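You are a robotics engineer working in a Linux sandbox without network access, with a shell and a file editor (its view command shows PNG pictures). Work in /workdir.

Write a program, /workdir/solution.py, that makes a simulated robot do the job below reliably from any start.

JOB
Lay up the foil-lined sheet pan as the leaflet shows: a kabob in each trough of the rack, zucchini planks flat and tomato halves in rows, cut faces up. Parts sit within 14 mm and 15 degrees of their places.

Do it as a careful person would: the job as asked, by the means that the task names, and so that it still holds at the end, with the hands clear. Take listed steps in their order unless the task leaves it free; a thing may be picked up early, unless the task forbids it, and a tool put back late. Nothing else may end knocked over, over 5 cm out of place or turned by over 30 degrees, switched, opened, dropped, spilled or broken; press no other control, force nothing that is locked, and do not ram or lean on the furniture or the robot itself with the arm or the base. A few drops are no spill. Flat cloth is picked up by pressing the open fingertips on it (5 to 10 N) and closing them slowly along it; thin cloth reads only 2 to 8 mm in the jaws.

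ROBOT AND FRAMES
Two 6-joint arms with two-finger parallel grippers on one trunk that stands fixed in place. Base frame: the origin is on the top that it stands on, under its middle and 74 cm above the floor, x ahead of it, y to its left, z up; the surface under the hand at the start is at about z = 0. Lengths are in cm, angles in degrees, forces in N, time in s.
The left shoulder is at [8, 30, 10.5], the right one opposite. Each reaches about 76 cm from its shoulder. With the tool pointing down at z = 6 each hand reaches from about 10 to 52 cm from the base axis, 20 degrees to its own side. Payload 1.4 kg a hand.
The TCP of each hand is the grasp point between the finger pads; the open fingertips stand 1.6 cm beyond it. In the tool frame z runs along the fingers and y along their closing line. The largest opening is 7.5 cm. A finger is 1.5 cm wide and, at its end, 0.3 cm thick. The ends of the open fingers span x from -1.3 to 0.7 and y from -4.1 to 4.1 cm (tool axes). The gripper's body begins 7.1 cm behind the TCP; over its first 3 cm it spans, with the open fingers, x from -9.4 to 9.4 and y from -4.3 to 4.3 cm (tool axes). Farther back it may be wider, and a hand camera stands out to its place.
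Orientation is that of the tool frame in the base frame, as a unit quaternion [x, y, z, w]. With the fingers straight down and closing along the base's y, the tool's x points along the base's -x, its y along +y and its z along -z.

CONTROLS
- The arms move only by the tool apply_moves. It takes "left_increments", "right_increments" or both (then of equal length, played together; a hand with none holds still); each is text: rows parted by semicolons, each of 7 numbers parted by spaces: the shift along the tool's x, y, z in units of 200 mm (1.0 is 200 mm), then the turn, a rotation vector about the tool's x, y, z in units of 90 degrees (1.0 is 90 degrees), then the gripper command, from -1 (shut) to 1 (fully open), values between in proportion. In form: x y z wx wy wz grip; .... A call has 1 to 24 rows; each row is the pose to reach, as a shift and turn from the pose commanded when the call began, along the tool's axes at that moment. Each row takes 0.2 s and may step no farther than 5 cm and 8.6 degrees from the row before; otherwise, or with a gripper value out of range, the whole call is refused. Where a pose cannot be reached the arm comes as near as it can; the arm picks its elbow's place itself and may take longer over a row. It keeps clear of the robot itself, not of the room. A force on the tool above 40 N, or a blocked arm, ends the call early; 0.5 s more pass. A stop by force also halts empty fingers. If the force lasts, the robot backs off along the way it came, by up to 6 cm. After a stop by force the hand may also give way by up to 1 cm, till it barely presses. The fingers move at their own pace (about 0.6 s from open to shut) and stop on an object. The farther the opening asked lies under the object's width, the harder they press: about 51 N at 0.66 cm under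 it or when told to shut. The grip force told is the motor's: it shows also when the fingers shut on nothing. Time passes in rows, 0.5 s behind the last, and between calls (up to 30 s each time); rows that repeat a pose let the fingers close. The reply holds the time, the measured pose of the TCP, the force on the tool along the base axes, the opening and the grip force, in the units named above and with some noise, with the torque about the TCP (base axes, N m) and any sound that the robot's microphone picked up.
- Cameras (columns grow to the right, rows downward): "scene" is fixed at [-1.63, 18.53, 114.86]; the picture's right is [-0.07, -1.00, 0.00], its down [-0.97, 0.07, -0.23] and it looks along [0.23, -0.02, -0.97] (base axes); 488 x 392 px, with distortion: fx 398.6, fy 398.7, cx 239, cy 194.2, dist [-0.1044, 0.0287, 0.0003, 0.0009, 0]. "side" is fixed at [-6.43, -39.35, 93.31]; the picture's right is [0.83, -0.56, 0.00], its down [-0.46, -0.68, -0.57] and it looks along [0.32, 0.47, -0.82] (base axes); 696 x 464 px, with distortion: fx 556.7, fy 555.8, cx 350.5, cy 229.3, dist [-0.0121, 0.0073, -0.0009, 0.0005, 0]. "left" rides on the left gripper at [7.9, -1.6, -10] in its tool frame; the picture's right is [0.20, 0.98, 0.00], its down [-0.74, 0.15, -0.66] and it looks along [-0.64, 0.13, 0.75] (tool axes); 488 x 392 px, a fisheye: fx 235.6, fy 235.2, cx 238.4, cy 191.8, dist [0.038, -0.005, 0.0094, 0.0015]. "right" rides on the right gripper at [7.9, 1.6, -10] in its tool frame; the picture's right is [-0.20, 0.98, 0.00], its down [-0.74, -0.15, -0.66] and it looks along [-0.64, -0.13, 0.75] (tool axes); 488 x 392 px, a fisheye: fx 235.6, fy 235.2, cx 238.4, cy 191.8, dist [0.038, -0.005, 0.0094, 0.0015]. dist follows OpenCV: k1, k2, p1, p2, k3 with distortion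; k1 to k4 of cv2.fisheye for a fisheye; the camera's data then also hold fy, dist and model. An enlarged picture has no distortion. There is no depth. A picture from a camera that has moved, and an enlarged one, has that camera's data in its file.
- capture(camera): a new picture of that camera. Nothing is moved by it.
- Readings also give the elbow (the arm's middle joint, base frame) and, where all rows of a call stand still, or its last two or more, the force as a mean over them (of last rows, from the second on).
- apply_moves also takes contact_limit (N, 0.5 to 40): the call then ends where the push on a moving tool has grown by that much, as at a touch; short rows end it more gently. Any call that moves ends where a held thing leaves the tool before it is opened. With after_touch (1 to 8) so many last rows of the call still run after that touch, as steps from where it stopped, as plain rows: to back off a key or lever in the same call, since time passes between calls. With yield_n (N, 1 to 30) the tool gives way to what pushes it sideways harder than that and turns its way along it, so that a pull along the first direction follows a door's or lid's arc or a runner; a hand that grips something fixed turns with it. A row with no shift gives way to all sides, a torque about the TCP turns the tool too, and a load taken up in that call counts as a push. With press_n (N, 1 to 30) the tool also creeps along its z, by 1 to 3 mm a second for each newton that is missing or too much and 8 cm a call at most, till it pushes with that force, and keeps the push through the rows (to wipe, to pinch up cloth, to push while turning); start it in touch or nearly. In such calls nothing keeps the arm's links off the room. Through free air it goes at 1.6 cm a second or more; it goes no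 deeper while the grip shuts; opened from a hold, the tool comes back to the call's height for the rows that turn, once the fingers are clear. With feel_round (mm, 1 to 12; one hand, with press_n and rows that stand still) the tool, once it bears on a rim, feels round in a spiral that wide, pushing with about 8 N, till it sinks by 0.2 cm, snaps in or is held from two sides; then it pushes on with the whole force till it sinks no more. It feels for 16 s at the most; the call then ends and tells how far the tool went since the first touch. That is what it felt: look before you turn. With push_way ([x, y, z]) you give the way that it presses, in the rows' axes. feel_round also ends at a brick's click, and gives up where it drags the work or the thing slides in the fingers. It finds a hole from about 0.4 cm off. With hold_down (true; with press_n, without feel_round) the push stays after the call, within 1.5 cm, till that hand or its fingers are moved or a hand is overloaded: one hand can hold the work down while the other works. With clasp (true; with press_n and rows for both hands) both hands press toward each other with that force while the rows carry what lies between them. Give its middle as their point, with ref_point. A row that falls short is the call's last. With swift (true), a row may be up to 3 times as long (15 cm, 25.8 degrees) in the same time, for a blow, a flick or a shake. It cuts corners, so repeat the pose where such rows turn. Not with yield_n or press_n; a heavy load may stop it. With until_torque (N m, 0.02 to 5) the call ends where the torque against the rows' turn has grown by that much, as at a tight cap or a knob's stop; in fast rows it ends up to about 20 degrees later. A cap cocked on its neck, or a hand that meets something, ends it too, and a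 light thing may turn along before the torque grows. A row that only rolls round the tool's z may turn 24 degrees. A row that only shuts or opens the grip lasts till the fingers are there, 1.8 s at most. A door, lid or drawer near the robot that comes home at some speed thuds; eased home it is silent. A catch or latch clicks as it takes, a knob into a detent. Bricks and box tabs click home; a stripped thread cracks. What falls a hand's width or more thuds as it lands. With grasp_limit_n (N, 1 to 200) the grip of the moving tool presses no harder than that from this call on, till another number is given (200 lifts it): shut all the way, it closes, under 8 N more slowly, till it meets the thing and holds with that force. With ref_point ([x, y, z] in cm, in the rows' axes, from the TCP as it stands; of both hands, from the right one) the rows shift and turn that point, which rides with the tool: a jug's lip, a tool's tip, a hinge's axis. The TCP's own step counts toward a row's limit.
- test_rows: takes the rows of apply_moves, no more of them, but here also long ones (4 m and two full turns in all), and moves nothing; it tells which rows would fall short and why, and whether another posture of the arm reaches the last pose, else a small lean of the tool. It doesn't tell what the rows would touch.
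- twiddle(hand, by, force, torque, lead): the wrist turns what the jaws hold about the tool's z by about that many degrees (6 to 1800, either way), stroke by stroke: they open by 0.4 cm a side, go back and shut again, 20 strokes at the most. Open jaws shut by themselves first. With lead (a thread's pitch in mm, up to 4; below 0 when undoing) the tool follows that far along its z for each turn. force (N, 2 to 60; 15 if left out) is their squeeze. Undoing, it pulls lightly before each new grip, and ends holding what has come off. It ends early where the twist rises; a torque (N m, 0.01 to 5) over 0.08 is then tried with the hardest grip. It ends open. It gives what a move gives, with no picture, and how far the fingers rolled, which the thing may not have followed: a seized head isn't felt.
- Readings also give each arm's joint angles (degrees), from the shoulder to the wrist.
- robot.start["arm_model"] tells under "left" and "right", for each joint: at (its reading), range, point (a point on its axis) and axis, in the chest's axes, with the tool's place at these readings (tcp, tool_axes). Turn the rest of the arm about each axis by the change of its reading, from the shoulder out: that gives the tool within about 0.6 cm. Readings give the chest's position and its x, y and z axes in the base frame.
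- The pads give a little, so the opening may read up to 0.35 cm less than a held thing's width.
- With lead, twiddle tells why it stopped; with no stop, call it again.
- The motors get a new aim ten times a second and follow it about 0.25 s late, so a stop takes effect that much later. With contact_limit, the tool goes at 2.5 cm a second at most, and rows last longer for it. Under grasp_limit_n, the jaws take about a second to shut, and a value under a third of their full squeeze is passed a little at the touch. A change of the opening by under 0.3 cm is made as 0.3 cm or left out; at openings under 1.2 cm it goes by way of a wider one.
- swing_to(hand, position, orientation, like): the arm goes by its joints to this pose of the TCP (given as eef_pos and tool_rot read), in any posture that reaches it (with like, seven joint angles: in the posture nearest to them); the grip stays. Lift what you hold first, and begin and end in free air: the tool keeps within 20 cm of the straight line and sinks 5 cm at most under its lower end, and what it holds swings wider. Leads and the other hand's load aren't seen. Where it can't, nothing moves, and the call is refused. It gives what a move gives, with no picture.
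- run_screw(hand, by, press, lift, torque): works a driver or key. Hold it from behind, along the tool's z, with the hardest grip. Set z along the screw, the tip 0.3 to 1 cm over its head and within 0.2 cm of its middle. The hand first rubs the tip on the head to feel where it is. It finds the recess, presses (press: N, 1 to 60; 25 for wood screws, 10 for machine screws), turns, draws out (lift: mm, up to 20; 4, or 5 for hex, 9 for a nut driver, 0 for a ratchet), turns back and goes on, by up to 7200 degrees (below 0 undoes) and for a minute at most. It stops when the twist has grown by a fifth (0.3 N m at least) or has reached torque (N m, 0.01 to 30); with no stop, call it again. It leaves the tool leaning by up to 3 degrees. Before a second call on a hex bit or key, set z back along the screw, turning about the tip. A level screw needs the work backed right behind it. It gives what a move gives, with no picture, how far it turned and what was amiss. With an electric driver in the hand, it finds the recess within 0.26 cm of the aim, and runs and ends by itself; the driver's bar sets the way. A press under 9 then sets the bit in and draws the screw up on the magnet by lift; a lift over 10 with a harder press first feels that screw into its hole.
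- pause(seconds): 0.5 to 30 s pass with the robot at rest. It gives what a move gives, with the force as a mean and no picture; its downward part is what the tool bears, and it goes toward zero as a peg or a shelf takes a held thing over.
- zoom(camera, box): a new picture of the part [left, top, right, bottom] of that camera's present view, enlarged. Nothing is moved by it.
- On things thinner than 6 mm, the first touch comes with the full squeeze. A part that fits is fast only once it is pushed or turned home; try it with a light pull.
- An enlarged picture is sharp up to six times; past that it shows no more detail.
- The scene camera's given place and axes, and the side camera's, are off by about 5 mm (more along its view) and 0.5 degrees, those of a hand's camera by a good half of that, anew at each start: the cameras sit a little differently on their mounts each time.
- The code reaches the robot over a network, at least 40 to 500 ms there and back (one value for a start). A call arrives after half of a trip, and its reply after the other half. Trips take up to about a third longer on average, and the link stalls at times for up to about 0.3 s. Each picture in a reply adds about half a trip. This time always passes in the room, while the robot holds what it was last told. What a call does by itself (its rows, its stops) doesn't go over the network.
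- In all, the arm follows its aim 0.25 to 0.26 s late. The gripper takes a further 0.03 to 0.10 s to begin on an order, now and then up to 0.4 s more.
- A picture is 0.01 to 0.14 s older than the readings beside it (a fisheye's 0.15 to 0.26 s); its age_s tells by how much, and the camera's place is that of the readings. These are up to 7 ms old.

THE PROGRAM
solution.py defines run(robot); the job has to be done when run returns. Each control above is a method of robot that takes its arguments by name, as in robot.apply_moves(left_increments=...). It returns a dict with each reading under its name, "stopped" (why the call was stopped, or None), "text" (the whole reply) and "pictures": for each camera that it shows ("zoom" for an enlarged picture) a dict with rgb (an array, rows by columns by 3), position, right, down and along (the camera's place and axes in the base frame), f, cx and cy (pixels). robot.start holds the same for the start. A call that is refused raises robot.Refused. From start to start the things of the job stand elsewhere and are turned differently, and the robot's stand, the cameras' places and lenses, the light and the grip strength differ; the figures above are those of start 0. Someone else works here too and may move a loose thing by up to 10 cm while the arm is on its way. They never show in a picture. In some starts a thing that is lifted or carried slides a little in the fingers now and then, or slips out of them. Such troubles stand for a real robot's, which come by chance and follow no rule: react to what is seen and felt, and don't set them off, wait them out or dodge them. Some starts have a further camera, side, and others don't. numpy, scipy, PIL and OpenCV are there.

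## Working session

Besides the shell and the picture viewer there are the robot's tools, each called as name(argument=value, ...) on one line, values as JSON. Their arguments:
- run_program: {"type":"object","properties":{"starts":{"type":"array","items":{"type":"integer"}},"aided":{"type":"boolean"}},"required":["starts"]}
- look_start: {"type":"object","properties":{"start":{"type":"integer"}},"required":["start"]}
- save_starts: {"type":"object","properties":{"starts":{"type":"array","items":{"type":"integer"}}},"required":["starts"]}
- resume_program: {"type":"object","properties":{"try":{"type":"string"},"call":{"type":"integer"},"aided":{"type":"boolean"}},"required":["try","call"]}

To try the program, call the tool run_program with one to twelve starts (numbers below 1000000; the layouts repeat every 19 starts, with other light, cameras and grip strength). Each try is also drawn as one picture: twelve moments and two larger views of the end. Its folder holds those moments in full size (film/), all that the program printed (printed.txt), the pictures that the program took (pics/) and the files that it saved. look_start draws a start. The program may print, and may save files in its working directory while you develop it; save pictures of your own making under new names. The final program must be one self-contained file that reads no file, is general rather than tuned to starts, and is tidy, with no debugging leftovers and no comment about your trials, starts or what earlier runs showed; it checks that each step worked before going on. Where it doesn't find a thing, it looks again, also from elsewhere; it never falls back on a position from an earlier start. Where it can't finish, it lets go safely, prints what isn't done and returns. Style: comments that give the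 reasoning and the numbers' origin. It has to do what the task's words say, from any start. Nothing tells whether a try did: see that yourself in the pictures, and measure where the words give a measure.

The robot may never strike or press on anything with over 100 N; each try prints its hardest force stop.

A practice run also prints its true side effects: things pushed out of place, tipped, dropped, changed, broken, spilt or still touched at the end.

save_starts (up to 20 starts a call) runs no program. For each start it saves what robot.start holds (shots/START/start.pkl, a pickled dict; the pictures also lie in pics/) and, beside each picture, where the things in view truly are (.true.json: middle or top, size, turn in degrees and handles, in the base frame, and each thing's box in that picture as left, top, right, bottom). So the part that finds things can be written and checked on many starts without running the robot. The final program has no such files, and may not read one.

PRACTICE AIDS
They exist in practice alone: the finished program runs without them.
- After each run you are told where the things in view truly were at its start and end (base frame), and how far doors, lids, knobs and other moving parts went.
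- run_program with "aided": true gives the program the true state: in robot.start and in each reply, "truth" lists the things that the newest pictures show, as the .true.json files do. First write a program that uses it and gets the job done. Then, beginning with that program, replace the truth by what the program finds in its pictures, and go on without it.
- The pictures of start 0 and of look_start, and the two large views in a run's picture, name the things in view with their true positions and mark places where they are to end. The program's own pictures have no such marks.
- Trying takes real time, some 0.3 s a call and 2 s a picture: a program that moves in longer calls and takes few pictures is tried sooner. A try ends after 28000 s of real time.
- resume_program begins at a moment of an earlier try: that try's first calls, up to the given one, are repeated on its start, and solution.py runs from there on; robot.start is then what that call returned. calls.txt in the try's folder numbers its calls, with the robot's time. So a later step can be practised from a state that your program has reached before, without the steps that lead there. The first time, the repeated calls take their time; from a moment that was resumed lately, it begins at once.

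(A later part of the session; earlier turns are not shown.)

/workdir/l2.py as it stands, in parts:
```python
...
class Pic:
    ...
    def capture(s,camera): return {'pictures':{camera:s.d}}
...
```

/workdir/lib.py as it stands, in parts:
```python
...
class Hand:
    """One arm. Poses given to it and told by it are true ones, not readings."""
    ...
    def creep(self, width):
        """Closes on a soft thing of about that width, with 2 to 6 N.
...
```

```bash
cd /workdir && ls runs/070_start1271 | head -30; grep -n "shut\|MOVE" runs/070_start1271/log.txt | tail -12; sed -n 545,575p runs/070_start1271/calls.txt | cut -c1-260; cat shim.py
```

```text
011_survey.jpg
014_loc.jpg
016_loc.jpg
018_loc.jpg
020_loc.jpg
026_loc.jpg
028_loc.jpg
030_loc.jpg
032_loc.jpg
041_survey.jpg
046_loc.jpg
046_seen.jpg
066_survey.jpg
071_loc.jpg
071_seen.jpg
078_seen.jpg
081_loc.jpg
081_seen.jpg
098_survey.jpg
103_loc.jpg
103_seen.jpg
111_seen.jpg
115_loc.jpg
115_seen.jpg
132_survey.jpg
137_loc.jpg
137_seen.jpg
144_seen.jpg
148_loc.jpg
148_seen.jpg
119: 569 277 shut 3.6 4.9
129: 602 301 MOVE plank [ 38.11 -29.76   1.3 ] 85.37 -> [23.98 -7.91  1.3 ] right [0.   0.   0.   0.   0.75] lean 0.0 skew 0 4.9 0.61 0.5
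134: 644 312 shut 3.53 7.2
144: 674 334 MOVE plank [ 21.78 -48.96   0.9 ] 10.73 -> [ 16.87 -49.89   0.9 ] right None lean 0.0 skew 0 0.4 0 0
153: 719 355 MOVE plank [ 17.   -50.11   0.9 ] 17.53 -> [19.08 -7.52  1.3 ] right [0. 0. 0. 0. 1.] lean 0.0 skew 0 4.9 0.24 0.42
158: 744 365 shut 3.56 5.5
168: 779 389 MOVE tomato [ 39.28 -48.59   1.15] 0.02 -> [ 32.28 -16.75   1.55] right [0.  0.  0.  0.  1.2] lean 0.0 skew 0 6.6 0.0 0.0
173: 811 402 shut 4.46 4.8
204: 913 463 MOVE tomato [ -2.84 -17.63   1.15] 0.06 -> [ 25.79 -16.23   1.55] left [10.   0.   0.   0.   1.2] lean 0.0 skew 0 6.6 0.31 0.11
210: 961 475 shut 4.54 2.2
248:1138 550 MOVE tomato [ 50.87 -32.34   1.15] 0.1 -> [ 19.31 -15.71   1.55] right [0.  0.  0.  0.  1.2] lean 0.0 skew 0 6.6 0.0 0.0
255:1167 566 shut 4.07 4.0
545 1122.3 s capture
546 1128.0 s apply_moves
547 1128.3 s capture
548 1135.1 s apply_moves
549 1138.7 s apply_moves
550 1140.9 s test_rows
551 1142.1 s apply_moves
552 1148.2 s apply_moves
553 1150.0 s apply_moves
554 1150.3 s capture
555 1152.1 s apply_moves
556 1153.8 s apply_moves
557 1155.0 s apply_moves
558 1156.2 s apply_moves
559 1157.6 s apply_moves
560 1158.8 s apply_moves
561 1160.0 s apply_moves
562 1161.2 s apply_moves
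563 1162.7 s apply_moves
564 1164.5 s apply_moves
565 1166.0 s apply_moves
566 1167.2 s apply_moves
567 1169.2 s apply_moves
568 1169.5 s capture
569 1175.4 s apply_moves
570 1177.6 s apply_moves
571 1178.0 s zoom
572 1178.6 s capture
573 1180.1 s apply_moves
574 1182.1 s apply_moves
575 1183.5 s apply_moves
import pickle,time,traceback
np.set_printoptions(suppress=True,linewidth=170,precision=2)
LOG=open('log.txt','w');STATE={'n':0,'truth':None,'t':0};REC=[]
def log(*a):
    print('%4d %3d'%(STATE['t'],STATE['n']),*[round(float(x),2) if isinstance(x,(float,np.floating)) else x for x in a],file=LOG,flush=True)
def _draw(view,things,im=None,col=(255,0,255)):
    im=view.rgb[...,::-1].copy() if im is None else im
    for t in things:
        for u in view.project(t.outline(view.P)[0]):
            if abs(u).max()<3000: cv2.circle(im,(int(u[0]*8),int(u[1]*8)),5,col,-1,cv2.LINE_AA,3)
    return im
def dbg_locate(hand,view,near,motion,p,score,cov):
    log('  locate',hand.side,'m',motion*[1,1,1,57,57,57],'score',score,'sd',np.sqrt(cov[:3,:3].trace()/3))
    cv2.imwrite('%03d_loc.jpg'%STATE['n'],_draw(view,[t.moved(motion,p) for t in near]))
def dbg_seen(hand,view,seen,motion,support):
    log('  seen',seen.kind,seen.p,'m',motion*[1,1,1,57,57,57],'support',support)
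    cv2.imwrite('%03d_seen.jpg'%STATE['n'],_draw(view,[seen],col=(0,255,255)))
RACKS=[]
def dbg_rack(job,view,rack,match,fixtures):
    T=job.robot.truth.get(STATE['n'],[]);tr=[t for t in T if 'rack' in t['name']]
    log('rack',rack.p,rack.yaw,'match',match,'truth',[(t['centre'],t['yaw']) for t in tr])
    v=copy.copy(view);v.maps=None;v.free=None
    RACKS.append((v,T,[(t.kind,t.p,t.R) for t in fixtures],(rack.p,rack.R),match))
    pickle.dump([(r[0].__dict__,*r[1:]) for r in RACKS],open('racks.pkl','wb'))
def dbg_force(hand,p):
    log('  at',hand.pose()[0]-p,'F',hand.reply[hand.side+'_wrist_force'])
def dbg_survey(job,views):
    ch=Chart(.2)
    for v in views:
        for i,c in enumerate('bgr'): v.maps[c]=v.rgb[...,2-i].astype(np.float32)
    m=ch.mosaic(views,'bgr',2)[0];im=np.dstack([m[c] for c in 'bgr']).astype(np.uint8)
    im[tuple(ch.index(job.towel[::7]).T)]=(255,255,0)
    for t in job.things:
        P=t.outline(job.scene.P)[0];r=P-job.scene.P;P=job.scene.P+r*((2-job.scene.P[2])/r[:,2:])
        im[tuple(ch.index(P).T)]=(255,0,255) if t.kind not in FOOD else (0,0,0) if t.kind=='plank' else (255,255,255)
    cv2.imwrite('%03d_survey.jpg'%STATE['n'],im[::-1,::-1])
    log('survey',' '.join('%s(%.1f %.1f %d%s)'%(t.kind[:3],*t.p[:2],t.yaw,' q%.2f'%t.quality if t.quality<.6 else '') for t in sorted(job.things,key=lambda t:t.kind)))
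    REC.append((STATE['n'],[(t.kind,t.p,t.R) for t in job.things],job.towel[::3],[(h.causes,h.finger_shift()) for h in job.hands]))
    pickle.dump(REC,open('rec.pkl','wb'))
class _Robot:
    def __init__(s,r): s.r=r;s.start=r.start if 'scene' in r.start.get('pictures',{}) else {**r.start,**r.capture(camera='scene')};s.Refused=r.Refused;s.truth={}
    def __getattr__(s,name):
        f=getattr(s.r,name)
        def call(**k):
            STATE['n']+=1
            r=f(**k)
            STATE['t']=r.get('time_s',STATE['t'])
            if r.get('truth'): s.truth[STATE['n']]=r['truth']
            if r.get('stopped'): log('  STOPPED',r['stopped'],r['text'][-400:].replace('\n',' | '))
            for line in r.get('text','').split('\n'):
                if 'sound' in line or 'short' in line or 'leant' in line or 'touch' in line: log('  TEXT',line[:200])
            return r
        return call
_run=run
def run(robot):
    r=_Robot(robot)
    try: _run(r)
    except Exception: log(traceback.format_exc());print(traceback.format_exc()[-600:])
    finally: pickle.dump(r.truth,open('truth.pkl','wb'))
```

```bash
cd /workdir; grep -c . runs/070_start1442/log.txt; grep -n "MOVE\|SEARCH" runs/070_start1442/log.txt | cut -c1-170 | head -50
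```

```text
730
14:  88  41 MOVE rack [20.96 28.1   2.06] -0.05 -> [29.65  5.    1.7 ] left [-10.     0.     0.    -2.36   1.  ] lean 0.0 skew 0 4.26 0.11 0.11
31: 149  76 MOVE kabob [35.24 19.77  1.95] 175.42 -> [36.86  4.37  2.9 ] left [0.  0.  0.  0.  0.9] lean -8.0 skew 0 5.1 0.6 0.0
46: 211 109 MOVE kabob [37.05  3.62  2.9 ] 89.13 -> [36.82  4.43  2.9 ] left [0.  0.  0.  0.  0.9] lean 0.0 skew 0 5.1 0.35 0.0
57: 264 138 MOVE kabob [34.92 30.82  1.95] 177.11 -> [32.23  4.76  2.9 ] left [0.  0.  0.  0.  0.9] lean 0.0 skew 0 4.3 0.24 0.09
72: 325 172 MOVE kabob [37.73  2.59  3.64] 78.86 -> [37.08  4.36  2.9 ] right [18.   0.   0.   0.   0.9] lean 0.0 skew 0 4.3 0.6 0.64
86: 382 204 MOVE kabob [38.58  3.21  3.4 ] 80.84 -> [37.07  4.32  2.9 ] right [10.   0.   0.   0.   0.6] lean 0.0 skew 0 5.1 0.65 1.0
100: 440 237 MOVE kabob [38.04  3.59  3.4 ] 77.65 -> [37.18  4.36  2.9 ] right [10.   0.   0.   0.   0.6] lean 0.0 skew 0 5.1 0.65 1.0
114: 494 266 MOVE kabob [32.31  3.95  2.9 ] 88.62 -> [32.51  4.75  2.9 ] left [0.  0.  0.  0.  0.9] lean 0.0 skew 0 4.3 0.36 0.12
125: 545 293 MOVE kabob [32.49  5.62  2.9 ] 89.29 -> [32.55  4.76  2.9 ] right [10.   0.   0.   0.   0.9] lean 0.0 skew 0 4.3 0.4 0.29
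139: 604 326 MOVE kabob [32.43  3.96  2.9 ] 88.81 -> [32.41  4.77  2.9 ] right [10.   0.   0.   0.   0.9] lean 0.0 skew 0 4.3 0.4 0.29
153: 677 357 MOVE kabob [35.43 36.3   1.95] 1.99 -> [27.76  5.15  2.9 ] left [0.  0.  0.  0.  0.9] lean 8.0 skew 0 5.1 0.51 0.12
168: 755 394 MOVE kabob [38.99  2.97  2.92] 80.05 -> [37.37  4.26  2.9 ] right [10.   0.   0.   0.   0.3] lean 0.0 skew 0 5.1 1.47 1.34
183: 817 430 MOVE kabob [32.65  3.38  3.22] 88.68 -> [32.83  4.76  2.9 ] right [10.   0.   0.   0.   0.9] lean 0.0 skew 0 4.3 0.95 0.29
197: 873 462 MOVE kabob [27.98  6.67  3.6 ] 90.22 -> [28.12  5.27  3.27] left [0.  0.  0.  0.  0.9] lean 0.0 skew 0 3.7 0.81 0.16
212: 927 494 MOVE kabob [39.18  2.82  2.92] 80.25 -> [37.55  4.26  3.02] right [10.   0.   0.   0.   0.3] lean 0.0 skew 0 5.1 1.47 1.34
219: 966 514 MOVE kabob [26.62 45.4   1.55] 25.41 -> [23.38  5.68  3.1 ] left [0.  0.  0.  0.  0.9] lean 0.0 skew 0 5.1 0.0 0.0
234:1024 546 MOVE kabob [27.83  3.85  3.35] 88.74 -> [28.14  5.13  3.02] left [-10.    0.    0.    0.    0.9] lean 0.0 skew 0 3.7 1.0 0.33
249:1085 581 SEARCH kabob
252:1128 602 MOVE kabob [39.18  2.85  3.19] 80.25 -> [37.53  4.45  3.13] left [-10.    0.    0.    0.    0.6] lean 0.0 skew 0 5.1 1.54 1.63
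259:1164 623 MOVE kabob [39.19  2.78  3.01] 80.24 -> [37.57  4.3   3.02] left [18.   0.   0.   0.   0.3] lean 0.0 skew 0 5.1 2.01 1.86
273:1223 656 SEARCH kabob
281:1290 684 MOVE kabob [39.27  3.61  3.03] 81.92 -> [37.51  4.45  3.33] left [18.   0.   0.   0.   0.3] lean 0.0 skew 0 5.1 1.99 1.83
289:1325 705 MOVE kabob [39.28  3.62  3.13] 82.39 -> [37.58  4.46  3.21] left [-10.    0.    0.    0.    0.6] lean 0.0 skew 0 5.1 1.91 1.77
296:1364 726 MOVE kabob [27.91  4.04  3.57] 88.82 -> [28.15  5.27  3.25] left [0.  0.  0.  0.  0.9] lean 0.0 skew 0 4.3 1.01 0.17
311:1422 759 MOVE kabob [39.31  3.63  3.46] 82.41 -> [37.66  4.46  3.12] right [18.   0.   0.   0.   0.6] lean 0.0 skew 0 5.1 2.07 1.51
319:1462 780 MOVE kabob [28.04  6.47  3.6 ] 87.52 -> [28.19  5.33  3.27] left [0.  0.  0.  0.  0.9] lean 0.0 skew 0 3.7 1.43 0.17
335:1520 815 MOVE kabob [28.03  4.12  3.48] 89.31 -> [28.23  5.27  3.16] left [0.  0.  0.  0.  0.9] lean 0.0 skew 0 3.7 0.92 0.18
350:1573 847 MOVE kabob [39.27  3.64  3.39] 82.9 -> [37.61  4.47  3.21] left [-30.    0.    0.    0.    0.6] lean 0.0 skew 0 5.1 2.15 2.16
358:1613 868 MOVE kabob [39.32  3.6   3.31] 81.91 -> [37.67  4.47  3.13] left [18.   0.   0.   0.   0.6] lean 0.0 skew -18 6.04 2.18 2.54
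366:1666 889 MOVE kabob [39.26  3.64  3.77] 82.8 -> [37.58  4.51  3.27] left [31.   0.   0.   0.   0.9] lean 0.0 skew 0 5.1 2.27 2.21
374:1710 908 MOVE kabob [28.08  6.4   3.53] 87.55 -> [28.2   5.24  3.21] left [0.  0.  0.  0.  0.9] lean 0.0 skew 0 4.3 0.94 0.18
389:1769 943 MOVE kabob [27.83  3.68  3.73] 88.86 -> [28.15  5.3   3.28] left [0.  0.  0.  0.  0.9] lean 0.0 skew 0 3.7 1.36 0.16
396:1821 964 MOVE kabob [27.85  3.68  3.71] 88.8 -> [28.15  5.22  3.25] right [10.   0.   0.   0.   0.9] lean 0.0 skew 0 3.7 1.3 0.29
412:1890 998 MOVE kabob [39.41  3.62  3.03] 81.87 -> [37.68  4.51  3.2 ] left [-10.    0.    0.    0.    0.3] lean 0.0 skew -18 6.04 2.99 3.22
419:1941 1019 MOVE kabob [39.34  3.65  3.77] 82.9 -> [37.64  4.48  3.27] right [31.   0.   0.   0.   0.9] lean 0.0 skew 0 5.1 2.66 2.41
427:1989 1040 MOVE kabob [39.34  3.66  3.61] 82.87 -> [40.58 13.58  3.61] left None lean 0.0 skew 0 0.4 0 0
434:2037 1061 MOVE kabob [39.37  3.68  3.13] 81.94 -> [37.65  4.48  3.21] left [0.  0.  0.  0.  0.6] lean 0.0 skew -18 6.04 2.76 3.01
441:2089 1082 MOVE plank [ 27.54 -30.48   1.3 ] 87.83 -> [36.1  -7.71  1.3 ] right [0. 0. 0. 0. 1.] lean 0.0 skew 0 5.7 0.0 0.0
457:2159 1114 SEARCH kabob
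466:2227 1143 MOVE plank [ 34.42 -31.3    1.3 ] 91.66 -> [31.16 -7.37  1.3 ] right [0. 0. 0. 0. 1.] lean 0.0 skew 0 4.9 0.5 0.0
482:2299 1175 MOVE kabob [38.9   4.12  3.77] 79.62 -> [39.35  6.58  3.77] right None lean 0.0 skew 0 0.4 0 0
491:2342 1198 MOVE kabob [39.31  3.68  3.77] 83.06 -> [37.62  4.37  3.27] left [0.  0.  0.  0.  0.9] lean 0.0 skew 18 6.04 2.27 3.02
498:2401 1219 MOVE plank [ 40.74 -30.47   1.64] 87.93 -> [26.23 -6.98  1.3 ] right [0. 0. 0. 0. 1.] lean 0.0 skew 0 4.9 0.53 0.0
515:2464 1251 MOVE kabob [39.25  3.73  3.9 ] 83.54 -> [37.52  4.38  3.4 ] right [10.   0.   0.   0.   0.6] lean -8.0 skew 18 6.04 2.89 2.49
523:2525 1272 MOVE kabob [39.34  3.68  3.27] 82.7 -> [37.53  4.27  3.4 ] left [-10.    0.    0.    0.    0.6] lean 0.0 skew -18 6.04 3.98 3.38
531:2578 1293 MOVE kabob [39.32  3.71  3.77] 83.11 -> [39.92  8.68  3.63] left None lean 0.0 skew 0 0.4 0 0
538:2638 1314 MOVE kabob [39.41  3.63  3.  ] 81.61 -> [37.62  4.43  3.27] right [18.   0.   0.   0.   0.3] lean 0.0 skew -18 6.04 3.96 3.92
549:2697 1342 MOVE kabob [24.2   5.7   4.51] 87.81 -> [14.    7.5   1.55] right [0.  0.  0.  0.  0.9] lean -8.0 skew 0 4.3 0.57 0.0
557:2737 1362 MOVE kabob [24.23  5.72  4.46] 87.75 -> [24.   22.5   1.95] left [0.  0.  0.  0.  0.9] lean 8.0 skew 0 4.3 0.73 0.0
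573:2801 1395 MOVE kabob [29.07  5.06  4.46] 89.48 -> [14.    7.5   1.55] right [10.   0.   0.   0.   0.9] lean 0.0 skew 0 3.7 0.91 0.11
```

```bash
cd /workdir && sed -n 200,262p runs/070_start1271/log.txt | cut -c1-330; echo; for f in runs/06[4-9]_*/log.txt runs/070_*/log.txt; do awk '/MOVE/{k=$4} /shut/{ if (k=="tomato" || $0 ~ /xx/) printf "%s/%s ", $(NF-1), $NF}' $f; echo " $f"; done
```

```text
 913 460   doubtful [ -2.84 -17.63   1.15] [-10.    0.    0.    0.    1.2] [120. -10.   0.] False 3.09 False False
 913 461   TEXT left hand would fall short: row 10, 11, 12, 13, 14 (row 10: the arm would meet the robot's body; short by 10.9 cm and 8.0 degrees; another posture of the arm reaches the last pose)
 913 462   TEXT left hand would fall short: row 10, 11 (row 10: the arm would meet the robot's body; short by 10.9 cm and 8.0 degrees; another posture of the arm reaches the last pose)
 913 462   doubtful [ -2.84 -17.63   1.15] [10.   0.   0.   0.   1.2] [-0. 10.  0.] False 3.23 True True
 913 463 MOVE tomato [ -2.84 -17.63   1.15] 0.06 -> [ 25.79 -16.23   1.55] left [10.   0.   0.   0.   1.2] lean 0.0 skew 0 6.6 0.31 0.11
 950 468   wide [-0.37 -0.22  0.65  0.07  0.78 -0.17] 24.64 against 18.5
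 950 468   locate left m [-0.3  -0.25  0.52 -0.28  0.46 -0.07] score 18.5 sd 0.29
 950 468   seen tomato [ -2.88 -17.63   1.19] m [-0.04 -0.    0.04 -0.26 -0.19  0.15] support 0.91
 954 470   at [-0.03  0.1  -0.15] F [-0.7, -2.3, 0.9]
 957 472   at [-0.04 -0.09  0.04] F [-0.5, -0.7, 0.7]
 961 475 shut 4.54 2.2
 963 477   seen tomato [ 0.04 -0.09  1.38] m [ 0.06 -0.04  0.04  0.48 -0.4  -0.11] support 0.85
 973 480   pan check [array([0., 0., 0.])]
 973 481   seen tomato [ 0.07 -0.12  1.45] m [ 0.02 -0.03  0.08  0.16  0.71 -0.05] support 0.89
 973 481   locate left m [ 0.21 -0.32  0.14 -0.04 -0.13  0.12] score 81.9 sd 0.22
 979 484   at [ 0.03 -0.11  0.1 ] F [1.2, -3.2, -0.1]
 983 487   at [ 0.11 -0.17  0.34] F [-0.7, 2.6, -1.4]
 984 488 opened 5.26
1002 500 rack [27.54  4.01  1.7 ] 85.1 match 2.95 truth [([28.6, 5.6, 1.7], -95.0)]
1002 500 survey kab(29.9 3.9 85) kab(25.1 4.3 85) kab(20.5 4.7 84) kab(34.7 3.4 84) lea(44.0 -0.4 3) pan(26.7 -4.5 -4) pla(33.7 -8.8 86) pla(28.8 -8.4 87) pla(19.1 -7.6 86) pla(23.9 -7.9 86) pla(25.8 26.8 90) pla(28.0 -35.2 90) rac(27.5 4.0 85) tom(25.7 -16.6 0) tom(32.4 -16.8 0)
1002 500 SEARCH tomato
1024 510 survey kab(29.9 3.9 85) kab(25.1 4.3 85) kab(20.5 4.7 84) kab(34.7 3.4 84) lea(44.0 -0.4 3) pan(26.7 -4.5 -4) pla(33.7 -8.8 86) pla(28.8 -8.4 87) pla(19.1 -7.6 86) pla(23.9 -7.9 86) pla(25.8 26.8 90) pla(28.0 -35.2 90) rac(27.5 4.0 85) tom(25.7 -16.6 0) tom(32.4 -16.8 0)
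1034 518 survey kab(29.9 3.9 85) kab(25.1 4.3 85) kab(20.5 4.7 84) kab(34.7 3.4 84) lea(44.0 -0.4 3) pan(26.7 -4.5 -4) pla(33.7 -8.8 86) pla(28.8 -8.4 87) pla(19.1 -7.6 86) pla(23.9 -7.9 86) pla(25.8 26.8 90) pla(28.0 -35.2 90) rac(27.5 4.0 85) tom(25.7 -16.6 0) tom(32.4 -16.8 0)
1053 522   locate left m [-0.02  0.08 -0.04 -0.36 -0.18  0.09] score 182.98 sd 0.2
1053 522 survey kab(29.9 3.9 85) kab(25.1 4.3 85) kab(20.5 4.7 84) kab(34.7 3.4 84) lea(44.0 -0.4 3) pan(26.7 -4.5 -4) pla(33.7 -8.8 86) pla(28.8 -8.4 87) pla(19.1 -7.6 86) pla(23.9 -7.9 86) pla(25.8 26.8 90) pla(28.0 -35.2 90) rac(27.5 4.0 85) tom(25.7 -16.6 0) tom(32.4 -16.8 0)
1059 524   locate left m [ 0.04 -0.03 -0.13  0.19 -0.11  0.09] score 208.42 sd 0.19
1059 524 survey kab(29.9 3.9 85) kab(25.1 4.3 85) kab(20.5 4.7 84) kab(34.7 3.4 84) lea(44.0 -0.4 3) pan(26.7 -4.5 -4) pla(33.7 -8.8 86) pla(28.8 -8.4 87) pla(19.1 -7.6 86) pla(23.9 -7.9 86) pla(25.8 26.8 90) pla(28.0 -35.2 90) rac(27.5 4.0 85) tom(25.7 -16.6 0) tom(32.4 -16.8 0)
1064 526   locate left m [ 0.15  0.09  0.03  0.34  0.04 -0.2 ] score 170.71 sd 0.19
1064 526 survey kab(29.9 3.9 85) kab(25.1 4.3 85) kab(20.5 4.7 84) kab(34.7 3.4 84) lea(44.0 -0.4 3) pan(26.7 -4.5 -4) pla(33.7 -8.8 86) pla(28.8 -8.4 87) pla(19.1 -7.6 86) pla(23.9 -7.9 86) pla(25.8 26.8 90) pla(28.0 -35.2 90) rac(27.5 4.0 85) tom(25.7 -16.6 0) tom(32.4 -16.8 0)
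1070 528   locate left m [ 0.04  0.01  0.11  0.02  0.11 -0.08] score 172.15 sd 0.18
1070 528 survey kab(29.9 3.9 85) kab(25.1 4.3 85) kab(20.5 4.7 84) kab(34.7 3.4 84) lea(44.0 -0.4 3) pan(26.7 -4.5 -4) pla(33.7 -8.8 86) pla(28.8 -8.4 87) pla(19.1 -7.6 86) pla(23.9 -7.9 86) pla(25.8 26.8 90) pla(28.0 -35.2 90) rac(27.5 4.0 85) tom(25.7 -16.6 0) tom(32.4 -16.8 0)
1074 530   locate left m [-0.    0.18  0.12  0.52 -0.15  0.05] score 49.2 sd 0.2
1074 530 survey kab(29.9 3.9 85) kab(25.1 4.3 85) kab(20.5 4.7 84) kab(34.7 3.4 84) lea(44.0 -0.4 3) pan(26.7 -4.5 -4) pla(33.7 -8.8 86) pla(28.8 -8.4 87) pla(19.1 -7.6 86) pla(23.9 -7.9 86) pla(25.8 26.8 90) pla(28.0 -35.2 90) rac(27.5 4.0 85) tom(25.7 -16.6 0) tom(32.4 -16.8 0)
1080 532   wide [ 0.11  0.26  0.15  0.03 -0.27  0.44] 10.09 against 7.26
1080 532   locate left m [ 0.1   0.13  0.09  0.3  -0.39  0.2 ] score 7.26 sd 0.19
1080 532 survey kab(29.9 3.9 85) kab(25.1 4.3 85) kab(20.5 4.7 84) kab(34.7 3.4 84) lea(44.0 -0.4 3) pan(26.7 -4.5 -4) pla(33.7 -8.8 86) pla(28.8 -8.4 87) pla(19.1 -7.6 86) pla(23.9 -7.9 86) pla(25.8 26.8 90) pla(28.0 -35.2 90) rac(27.5 4.0 85) tom(25.7 -16.6 0) tom(32.4 -16.8 0)
1085 534   wide [-0.11  0.37  0.06 -0.01 -0.13  0.02] 16.98 against 14.67
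1085 534   locate left m [-0.03  0.19  0.01  0.2  -0.07 -0.06] score 14.67 sd 0.2
1085 534 survey kab(29.9 3.9 85) kab(25.1 4.3 85) kab(20.5 4.7 84) kab(34.7 3.4 84) lea(44.0 -0.4 3) pan(26.7 -4.5 -4) pla(33.7 -8.8 86) pla(28.8 -8.4 87) pla(19.1 -7.6 86) pla(23.9 -7.9 86) pla(25.8 26.8 90) pla(28.0 -35.2 90) rac(27.5 4.0 85) tom(25.7 -16.6 0) tom(32.4 -16.8 0)
1090 536 survey kab(29.9 3.9 85) kab(25.1 4.3 85) kab(20.5 4.7 84) kab(34.7 3.4 84) lea(44.0 -0.4 3) pan(26.7 -4.5 -4) pla(33.7 -8.8 86) pla(28.8 -8.4 87) pla(19.1 -7.6 86) pla(23.9 -7.9 86) pla(25.8 26.8 90) pla(28.0 -35.2 90) rac(27.5 4.0 85) tom(25.7 -16.6 0) tom(32.4 -16.8 0)
1111 541   locate right m [-0.08  0.17  0.09 -0.17 -0.15  0.13] score 191.79 sd 0.22
1111 541 survey kab(29.9 3.9 85) kab(25.1 4.3 85) kab(20.5 4.7 84) kab(34.7 3.4 84) lea(44.0 -0.4 3) pan(26.7 -4.5 -4) pla(33.7 -8.8 86) pla(28.8 -8.4 87) pla(19.1 -7.6 86) pla(23.9 -7.9 86) pla(25.8 26.8 90) pla(28.0 -35.2 90) rac(27.5 4.0 85) tom(25.7 -16.6 0) tom(32.4 -16.8 0)
1117 543   locate right m [ 0.05  0.05 -0.03  0.07 -0.17  0.14] score 231.59 sd 0.2
1117 543 survey kab(29.9 3.9 85) kab(25.1 4.3 85) kab(20.5 4.7 84) kab(34.7 3.4 84) lea(44.0 -0.4 3) pan(26.7 -4.5 -4) pla(33.7 -8.8 86) pla(28.8 -8.4 87) pla(19.1 -7.6 86) pla(23.9 -7.9 86) pla(25.8 26.8 90) pla(28.0 -35.2 90) rac(27.5 4.0 85) tom(25.7 -16.6 0) tom(32.4 -16.8 0)
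1122 545   locate right m [ 0.11 -0.    0.05 -0.31 -0.21 -0.1 ] score 215.18 sd 0.19
1122 545 survey kab(29.9 3.9 85) kab(25.1 4.3 85) kab(20.5 4.7 84) kab(34.7 3.4 84) lea(44.0 -0.4 3) pan(26.7 -4.5 -4) pla(33.7 -8.8 86) pla(28.8 -8.4 87) pla(19.1 -7.6 86) pla(23.9 -7.9 86) pla(25.8 26.8 90) pla(28.0 -35.2 90) rac(27.5 4.0 85) tom(25.7 -16.6 0) tom(32.4 -16.8 0)
1128 547   locate right m [ 0.01 -0.02  0.13 -0.22 -0.35 -0.09] score 183.13 sd 0.19
1128 547 survey kab(29.9 3.9 85) kab(25.1 4.3 85) kab(20.5 4.7 84) kab(34.7 3.4 84) lea(44.0 -0.4 3) pan(26.7 -4.5 -4) pla(33.7 -8.8 86) pla(28.8 -8.4 87) pla(19.1 -7.6 86) pla(23.9 -7.9 86) pla(25.8 26.8 90) pla(28.0 -35.2 90) rac(27.5 4.0 85) tom(25.7 -16.6 0) tom(32.4 -16.8 0) tom(50.9 -32.3 0)
1138 550 MOVE tomato [ 50.87 -32.34   1.15] 0.1 -> [ 19.31 -15.71   1.55] right [0.  0.  0.  0.  1.2] lean 0.0 skew 0 6.6 0.0 0.0
1150 554   wide [ 0.86 -0.16 -0.04  0.11  0.58 -0.12] 34.25 against 17.87
1150 554   locate right m [ 0.86 -0.16 -0.04  0.11  0.58 -0.12] score 34.25 sd 0.64
1150 554   seen tomato [ 50.87 -32.34   1.15] m [-0.   -0.    0.    0.08 -0.1  -0.13] support 0.92
1156 558   at [ 0.04  0.04 -0.03] F [0.2, -0.4, -0.5]
1160 561   at [ 0.05 -0.04  0.08] F [-1.7, 0.7, -1.0]
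1167 566   STOPPED stopped in row 1 (right hand): the held thing left the tool; the commanded pose is now the measured one _width: 4.07 | right_gripper_force: 4.0 | right_joint angles: [-6.5, 48.9, 0.0, 57.5, 76.4, 90.1, 102.1] | right_elbow: [27.7, -32.5, 27.9] | right joints allow a turn about the tool's z of: [10.0, -40.0] | 
1167 566 shut 4.07 4.0
1169 568   seen tomato [ 0.17 -0.22  1.12] m [-0.17 -0.    0.03 -0.52  2.91 -0.01] support 0.68
1177 571   pan check [array([ 0., -0.,  0.])]
1177 572   seen tomato [ 0.15 -0.21  1.15] m [-0.03  0.01  0.02 -0.65  0.61 -0.03] support 0.69
1177 572   locate right m [-0.31 -0.19 -0.04  0.35  0.14  0.07] score 103.3 sd 0.2
1182 574   at [-0.06 -0.15  0.  ] F [-0.8, 0.2, 1.1]
1183 575   at [-0.04 -0.06  0.02] F [0.3, 0.1, 0.5]
1184 576 opened 4.75

4.54/2.6 4.53/2.2 4.54/2.1  runs/064_start36/log.txt
4.54/2.9 4.54/2.3 4.54/2.3  runs/064_start5/log.txt
4.52/3.2 4.54/1.8 4.54/3.0  runs/064_start55/log.txt
4.56/3.1 4.51/2.9 4.56/3.0  runs/064_start74/log.txt
4.54/1.8 4.54/2.6 4.56/2.6  runs/066_start1005/log.txt
4.52/2.4 4.55/3.2 4.52/3.7  runs/066_start239/log.txt
4.56/3.1 4.33/5.3 4.54/2.0  runs/066_start258/log.txt
4.54/2.2 4.54/2.1 4.54/2.0  runs/066_start49/log.txt
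4.56/2.5 4.54/2.3 4.54/2.1  runs/070_start1119/log.txt
4.54/2.2 4.54/2.1 4.54/1.6  runs/070_start1176/log.txt
4.52/2.8 4.54/1.9 4.54/2.5  runs/070_start1214/log.txt
4.55/2.6 4.55/2.1 4.55/2.5  runs/070_start1265/log.txt
4.46/4.8 4.54/2.2 4.07/4.0  runs/070_start1271/log.txt
 runs/070_start1442/log.txt
4.46/5.1 4.46/5.2 4.46/4.6  runs/070_start1504/log.txt
4.55/3.3 4.55/2.5 4.55/2.7  runs/070_start1507/log.txt
```

```bash
cd /workdir && cat ev.py st.sh; ls *.py; ls runs | tail -30
```

```text
"""final true errors of runs: python3 ev.py runs/NNN_*"""
from p1 import *
import sys,re
NOM={'rack':[(0,8.5)],'kabob':[(x,8.5) for x in (7.15,2.38,-2.38,-7.15)],'plank':[(x,-3.65) for x in (7.15,2.38,-2.38,-7.15)],'tomato':[(x,-11.85) for x in (6.53,0,-6.53)]}
for run in sys.argv[1:]:
    L=open(f'{run}/log.txt').read()
    T=pickle.load(open(f'{run}/truth.pkl','rb'));o=[]
    if T:
        last=max(T);truth=[]
        for n in range(last,last-7,-1):
            for t in T.get(n,[]):
                if not any(s['name']==t['name'] and norm(np.array(s['centre'])-t['centre'])<.5 for s in truth): truth.append(t)
        th=true_things(truth)
    else: th=[Thing(*t) for t in pickle.load(open(f'{run}/rec.pkl','rb'))[-1][1]];truth=[]
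    pan=[t for t in th if t.kind=='pan'][0]
    for k,P in NOM.items():
        E=[]
        for t in th:
            if t.kind==k:
                d=pan.local(t.p)[:2]-np.array(P);d=d[norm(d).argmin()];E.append([*d,0 if k=='tomato' else wrap(t.yaw-pan.yaw-90,180)])
        E=np.array(E).reshape(-1,3)
        o.append('%s%d %.2f (%+.1f %+.1f) %.0f°'%(k[0],len(E),norm(E[:,:2]).max(),*E[:,:2].mean(0),abs(E[:,2]).max()) if len(E) else k+' none')
    F=[float(x) for x in re.findall(r'shut \S+ (\S+)',L)]
    print(run[5:],*o,'| moves',L.count('MOVE'),'search',L.count('SEARCH'),'tilted',[t.get('tilt') for t in truth if t.get('tilt') and kind_of(t['name']) in STEPS])
#!/bin/bash
# short status of runs
python3 ev.py "$@"
for r in "$@"; do echo "== $r calls $(tail -1 $r/log.txt | awk '{print $2" t "$1}') doubtful $(grep -c doubtful $r/log.txt) stopped $(grep -c STOPPED $r/log.txt) reach $(grep -c 'out of reach' $r/log.txt) sound $(grep -c 'TEXT.*sound' $r/log.txt)"; grep -v '^The pan is laid' $r/printed.txt | cut -c1-200 | head -8; done
a1.py
a2.py
a3.py
a4.py
a5.py
a6.py
a7.py
b1.py
b2.py
b3.py
blind.py
build.py
c1.py
c10.py
c11.py
c2.py
c3.py
c4.py
c5.py
c6.py
c7.py
c8.py
c9.py
cam.py
d1.py
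d2.py
d3.py
dev.py
ds.py
e1.py
e10.py
e11.py
e2.py
e3.py
e4.py
e5.py
e6.py
e7.py
e8.py
e9.py
ev.py
final_v1.py
g1.py
g2.py
g3.py
g4.py
g5.py
g6.py
g7.py
g8.py
k1.py
k2.py
k3.py
k4.py
k5.py
kin.py
l1.py
l2.py
l3.py
l4.py
lib.py
lib_green.py
lib_old.py
lib_oldred.py
m1.py
m2.py
m3.py
m4.py
m5.py
m6.py
mont.py
o1.py
o2.py
o3.py
o4.py
o5.py
o6.py
o7.py
o8.py
o9.py
p1.py
p2.py
p3.py
p4.py
p5.py
p6.py
probe.py
q1.py
q2.py
q3.py
r1.py
r2.py
r3.py
r4.py
r5.py
r6.py
r7.py
rect_leaf.py
rp.py
s1.py
s2.py
s3.py
s4.py
s5.py
s6.py
s7.py
shim.py
solution.py
sub.py
t1.py
t2.py
t3.py
tl.py
truth.py
vis.py
x1.py
062_start5
062_start55
062_start93
063_start55
064_start36
064_start5
064_start55
064_start74
065_start1000
065_start1001
065_start1002
065_start1003
065_start1004
065_start1005
065_start1006
065_start1007
065_start1008
065_start1009
066_start1005
066_start239
066_start258
066_start49
070_start1119
070_start1176
070_start1214
070_start1265
070_start1271
070_start1442
070_start1504
070_start1507
```

```bash
cd /workdir && cat > solution.py <<'EOF'
def run(robot):
    print('start', robot.start['right_grip_width'], robot.start['right_gripper_force'])
    def jaws(opening):
        g = 2*opening/7.5-1
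        r = robot.apply_moves(right_increments=f'0 0 0 0 0 0 {g:.5f}', grasp_limit_n=200)
        print('ask %.2f' % opening, r['right_grip_width'], r['right_gripper_force'], r['stopped'], r['time_s'], r['right_wrist_force'])
        return r['right_grip_width'], r['right_gripper_force']
    w, f = jaws(5.1)
    w, f = jaws(4.78)
    robot.capture(camera='right')
    for enough in (2.5, .9, .9, .9):
        if f < enough:
            w, f = jaws(w - .21)
            robot.capture(camera='right')
    for _ in range(3):
        r = robot.pause(seconds=.5)
        print('pause', r['right_grip_width'], r['right_gripper_force'])
EOF
```

```text
(no output)
```

resume_program(try="070_start1271", call=561, aided=true)

```text
start 1271: the program ran to its end; ended at 1169 s after 8 calls; force stops 0; side effects: pan tomato is still touched; picture: runs/071_start1271/film.png
truly, at the start (base frame, cm): foil-lined sheet pan middle [27.8, -2.9, 1.2], turned -4.0 degrees; kabob rack middle [20.1, 28.8, 1.7], turned 0.0 degrees; shaped beef kabob middle [34.4, 36.9, 1.9], turned 2.0 degrees; zucchini plank middle [22.8, -47.6, 0.9], turned -169.0 degrees; shaped beef kabob middle [33.8, 31.5, 1.9], turned -2.0 degrees; zucchini plank middle [26.1, -28.4, 1.3], turned -93.0 degrees; shaped beef kabob middle [25.8, 46.0, 1.5], turned -155.0 degrees; zucchini plank middle [32.7, -29.2, 1.3], turned -88.0 degrees; shaped beef kabob middle [33.9, 20.7, 1.9], turned -2.0 degrees; zucchini plank middle [39.3, -28.4, 1.3], turned -95.0 degrees; tomato half middle [-2.1, -16.3, 1.2], turned -170.0 degrees; tomato half middle [52.8, -31.3, 1.2], turned -137.0 degrees; tomato half middle [40.4, -47.2, 1.2], turned -157.0 degrees; vegetable platter middle [29.4, -33.5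, 0.6], turned -90.0 degrees; meat platter middle [26.9, 28.8, 0.6], turned -90.0 degrees; leaflet middle [54.7, 1.7, 13.3], turned -86.0 degrees
truly, at the end (base frame, cm): foil-lined sheet pan middle [27.8, -2.9, 1.2], turned -4.0 degrees; kabob rack middle [28.6, 5.6, 1.7], turned -95.0 degrees; shaped beef kabob middle [26.2, 5.9, 2.9], turned -95.0 degrees; zucchini plank middle [20.2, -6.0, 1.3], turned -94.0 degrees; shaped beef kabob middle [31.0, 5.5, 2.8], turned -95.0 degrees; zucchini plank middle [30.0, -6.9, 1.3], turned -93.0 degrees; shaped beef kabob middle [21.5, 6.2, 2.9], turned 85.0 degrees; zucchini plank middle [34.9, -7.3, 1.3], turned -94.0 degrees; shaped beef kabob middle [35.9, 5.0, 2.9], turned -95.0 degrees; zucchini plank middle [25.1, -6.3, 1.3], turned -94.0 degrees; tomato half middle [26.9, -15.1, 1.6], turned 118.0 degrees; tomato half middle [52.8, -31.3, 1.2], turned -137.0 degrees; tomato half middle [33.5, -15.4, 1.6], turned -145.0 degrees; vegetable platter middle [29.4, -33.5, 0.6], turned -90.0 degrees; leaflet middle [54.7, 1.7, 13.3], turned -86.0 degrees; checked tea towel middle [25.6, -64.0, 1.8], its own corners [[22.6, -56.0, 0.1], [16.8, -61.8, 1.8], [32.5, -74.5, 0.1], [39.5, -59.7, 0.1]], 33% lying open
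start 6.55 0.1
ask 5.10 5.04 0.1 None 1161.2 [-0.2, -0.5, 0.5]
ask 4.78 4.75 0.3 None 1162.7 [0.0, 0.3, -0.5]
ask 4.54 4.46 5.5 None 1164.3 [-0.2, -0.2, 0.5]
pause 4.46 4.7
pause 4.46 5.3
pause 4.46 5.3
```

```bash
cd /workdir && cat > solution.py <<'EOF'
def run(robot):
    print('start', robot.start['right_grip_width'], robot.start['right_gripper_force'])
    def jaws(opening):
        g = 2*opening/7.5-1
        r = robot.apply_moves(right_increments=f'0 0 0 0 0 0 {g:.5f}', grasp_limit_n=200)
        print('ask %.2f' % opening, r['right_grip_width'], r['right_gripper_force'], r['stopped'], r['time_s'], r['right_wrist_force'])
        return r['right_grip_width'], r['right_gripper_force']
    w, f = jaws(5.1)
    w, f = jaws(4.78)
    for enough in (2.5, .9, .9, .9):
        if f < enough:
            w, f = jaws(w - .21)
    for _ in range(3):
        r = robot.pause(seconds=.5)
        print('pause', r['right_grip_width'], r['right_gripper_force'])
EOF
grep -n "" runs/070_start1271/calls.txt | sed -n 555,568p; ls runs/070_start1271 | grep -v jpg
```

```text
555:555 1152.1 s apply_moves
556:556 1153.8 s apply_moves
557:557 1155.0 s apply_moves
558:558 1156.2 s apply_moves
559:559 1157.6 s apply_moves
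560:560 1158.8 s apply_moves
561:561 1160.0 s apply_moves
562:562 1161.2 s apply_moves
563:563 1162.7 s apply_moves
564:564 1164.5 s apply_moves
565:565 1166.0 s apply_moves
566:566 1167.2 s apply_moves
567:567 1169.2 s apply_moves
568:568 1169.5 s capture
calls.txt
film
film.png
log.txt
pics
printed.txt
racks.pkl
rec.pkl
solution.py
truth.pkl
```

resume_program(try="070_start1271", call=561, aided=true)

```text
start 1271: the program ran to its end; ended at 1168 s after 6 calls; force stops 0; side effects: pan tomato is still touched; picture: runs/072_start1271/film.png
truly, at the start (base frame, cm): foil-lined sheet pan middle [27.8, -2.9, 1.2], turned -4.0 degrees; kabob rack middle [20.1, 28.8, 1.7], turned 0.0 degrees; shaped beef kabob middle [34.4, 36.9, 1.9], turned 2.0 degrees; zucchini plank middle [22.8, -47.6, 0.9], turned -169.0 degrees; shaped beef kabob middle [33.8, 31.5, 1.9], turned -2.0 degrees; zucchini plank middle [26.1, -28.4, 1.3], turned -93.0 degrees; shaped beef kabob middle [25.8, 46.0, 1.5], turned -155.0 degrees; zucchini plank middle [32.7, -29.2, 1.3], turned -88.0 degrees; shaped beef kabob middle [33.9, 20.7, 1.9], turned -2.0 degrees; zucchini plank middle [39.3, -28.4, 1.3], turned -95.0 degrees; tomato half middle [-2.1, -16.3, 1.2], turned -170.0 degrees; tomato half middle [52.8, -31.3, 1.2], turned -137.0 degrees; tomato half middle [40.4, -47.2, 1.2], turned -157.0 degrees; vegetable platter middle [29.4, -33.5, 0.6], turned -90.0 degrees; meat platter middle [26.9, 28.8, 0.6], turned -90.0 degrees; leaflet middle [54.7, 1.7, 13.3], turned -86.0 degrees
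truly, at the end (base frame, cm): foil-lined sheet pan middle [27.8, -2.9, 1.2], turned -4.0 degrees; kabob rack middle [28.6, 5.6, 1.7], turned -95.0 degrees; shaped beef kabob middle [26.2, 5.9, 2.9], turned -95.0 degrees; zucchini plank middle [20.2, -6.0, 1.3], turned -94.0 degrees; shaped beef kabob middle [31.0, 5.5, 2.8], turned -95.0 degrees; zucchini plank middle [30.0, -6.9, 1.3], turned -93.0 degrees; shaped beef kabob middle [21.5, 6.2, 2.9], turned 85.0 degrees; zucchini plank middle [34.9, -7.3, 1.3], turned -94.0 degrees; shaped beef kabob middle [35.9, 5.0, 2.9], turned -95.0 degrees; zucchini plank middle [25.1, -6.3, 1.3], turned -94.0 degrees; tomato half middle [26.9, -15.1, 1.6], turned 118.0 degrees; tomato half middle [52.8, -31.3, 1.2], turned -137.0 degrees; tomato half middle [33.5, -15.4, 1.6], turned -145.0 degrees; vegetable platter middle [29.4, -33.5, 0.6], turned -90.0 degrees; leaflet middle [54.7, 1.7, 13.3], turned -86.0 degrees; checked tea towel middle [25.6, -64.0, 1.8], its own corners [[22.6, -56.0, 0.1], [16.8, -61.8, 1.8], [32.5, -74.5, 0.1], [39.5, -59.7, 0.1]], 33% lying open
start 6.55 0.1
ask 5.10 5.04 0.1 None 1161.2 [-0.2, -0.5, 0.5]
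ask 4.78 4.75 0.3 None 1162.7 [0.0, 0.3, -0.5]
ask 4.54 4.46 4.9 None 1163.7 [-0.1, 0.7, 0.1]
pause 4.46 5.2
pause 4.46 5.0
pause 4.46 5.0
```

```bash
cd /workdir && python3 build.py && cp lib.py solution.py && cat >> solution.py <<'EOF'


def run(robot):
    print('start', robot.start['time_s'], robot.start['right_wrist_force'], robot.start['right_grip_width'])
    robot.start = {**robot.start, 'pictures': {'scene': {'position': [0, 18, 115]}}}
    hand = Hand(robot, 'right')
    take = hand.take
    def told(reply):
        take(reply)
        print('grip %.3f' % ((hand.grip + 1) * 3.75), hand.width, hand.force, reply['stopped'], reply['time_s'])
        print('   ', reply['text'][:200].replace('\n', ' | '))
    hand.take = told
    hand.creep(4.8)
EOF
diff <(sed -n '/def creep/,/def holds/p' runs/070_start1271/solution.py) <(sed -n '/def creep/,/def holds/p' solution.py) && echo same; cat build.py
```

```text
same
import glob,sys,re
parts=sorted(glob.glob('/workdir/src/p*.py'))
src=''.join(open(p).read() for p in parts)
clean=''.join(l for l in src.splitlines(True) if not l.rstrip().endswith('#D'))
open('/workdir/lib.py','w').write(src+'\ndef log(*a): pass\ndbg_rack=dbg_locate=dbg_seen=dbg_force=dbg_survey=log\n')
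if sys.argv[1:]==['final']: open('/workdir/solution.py','w').write(clean)
elif len(sys.argv)>1: open('/workdir/solution.py','w').write(src+''.join('\n'+open(a).read() for a in sys.argv[1:]))
```

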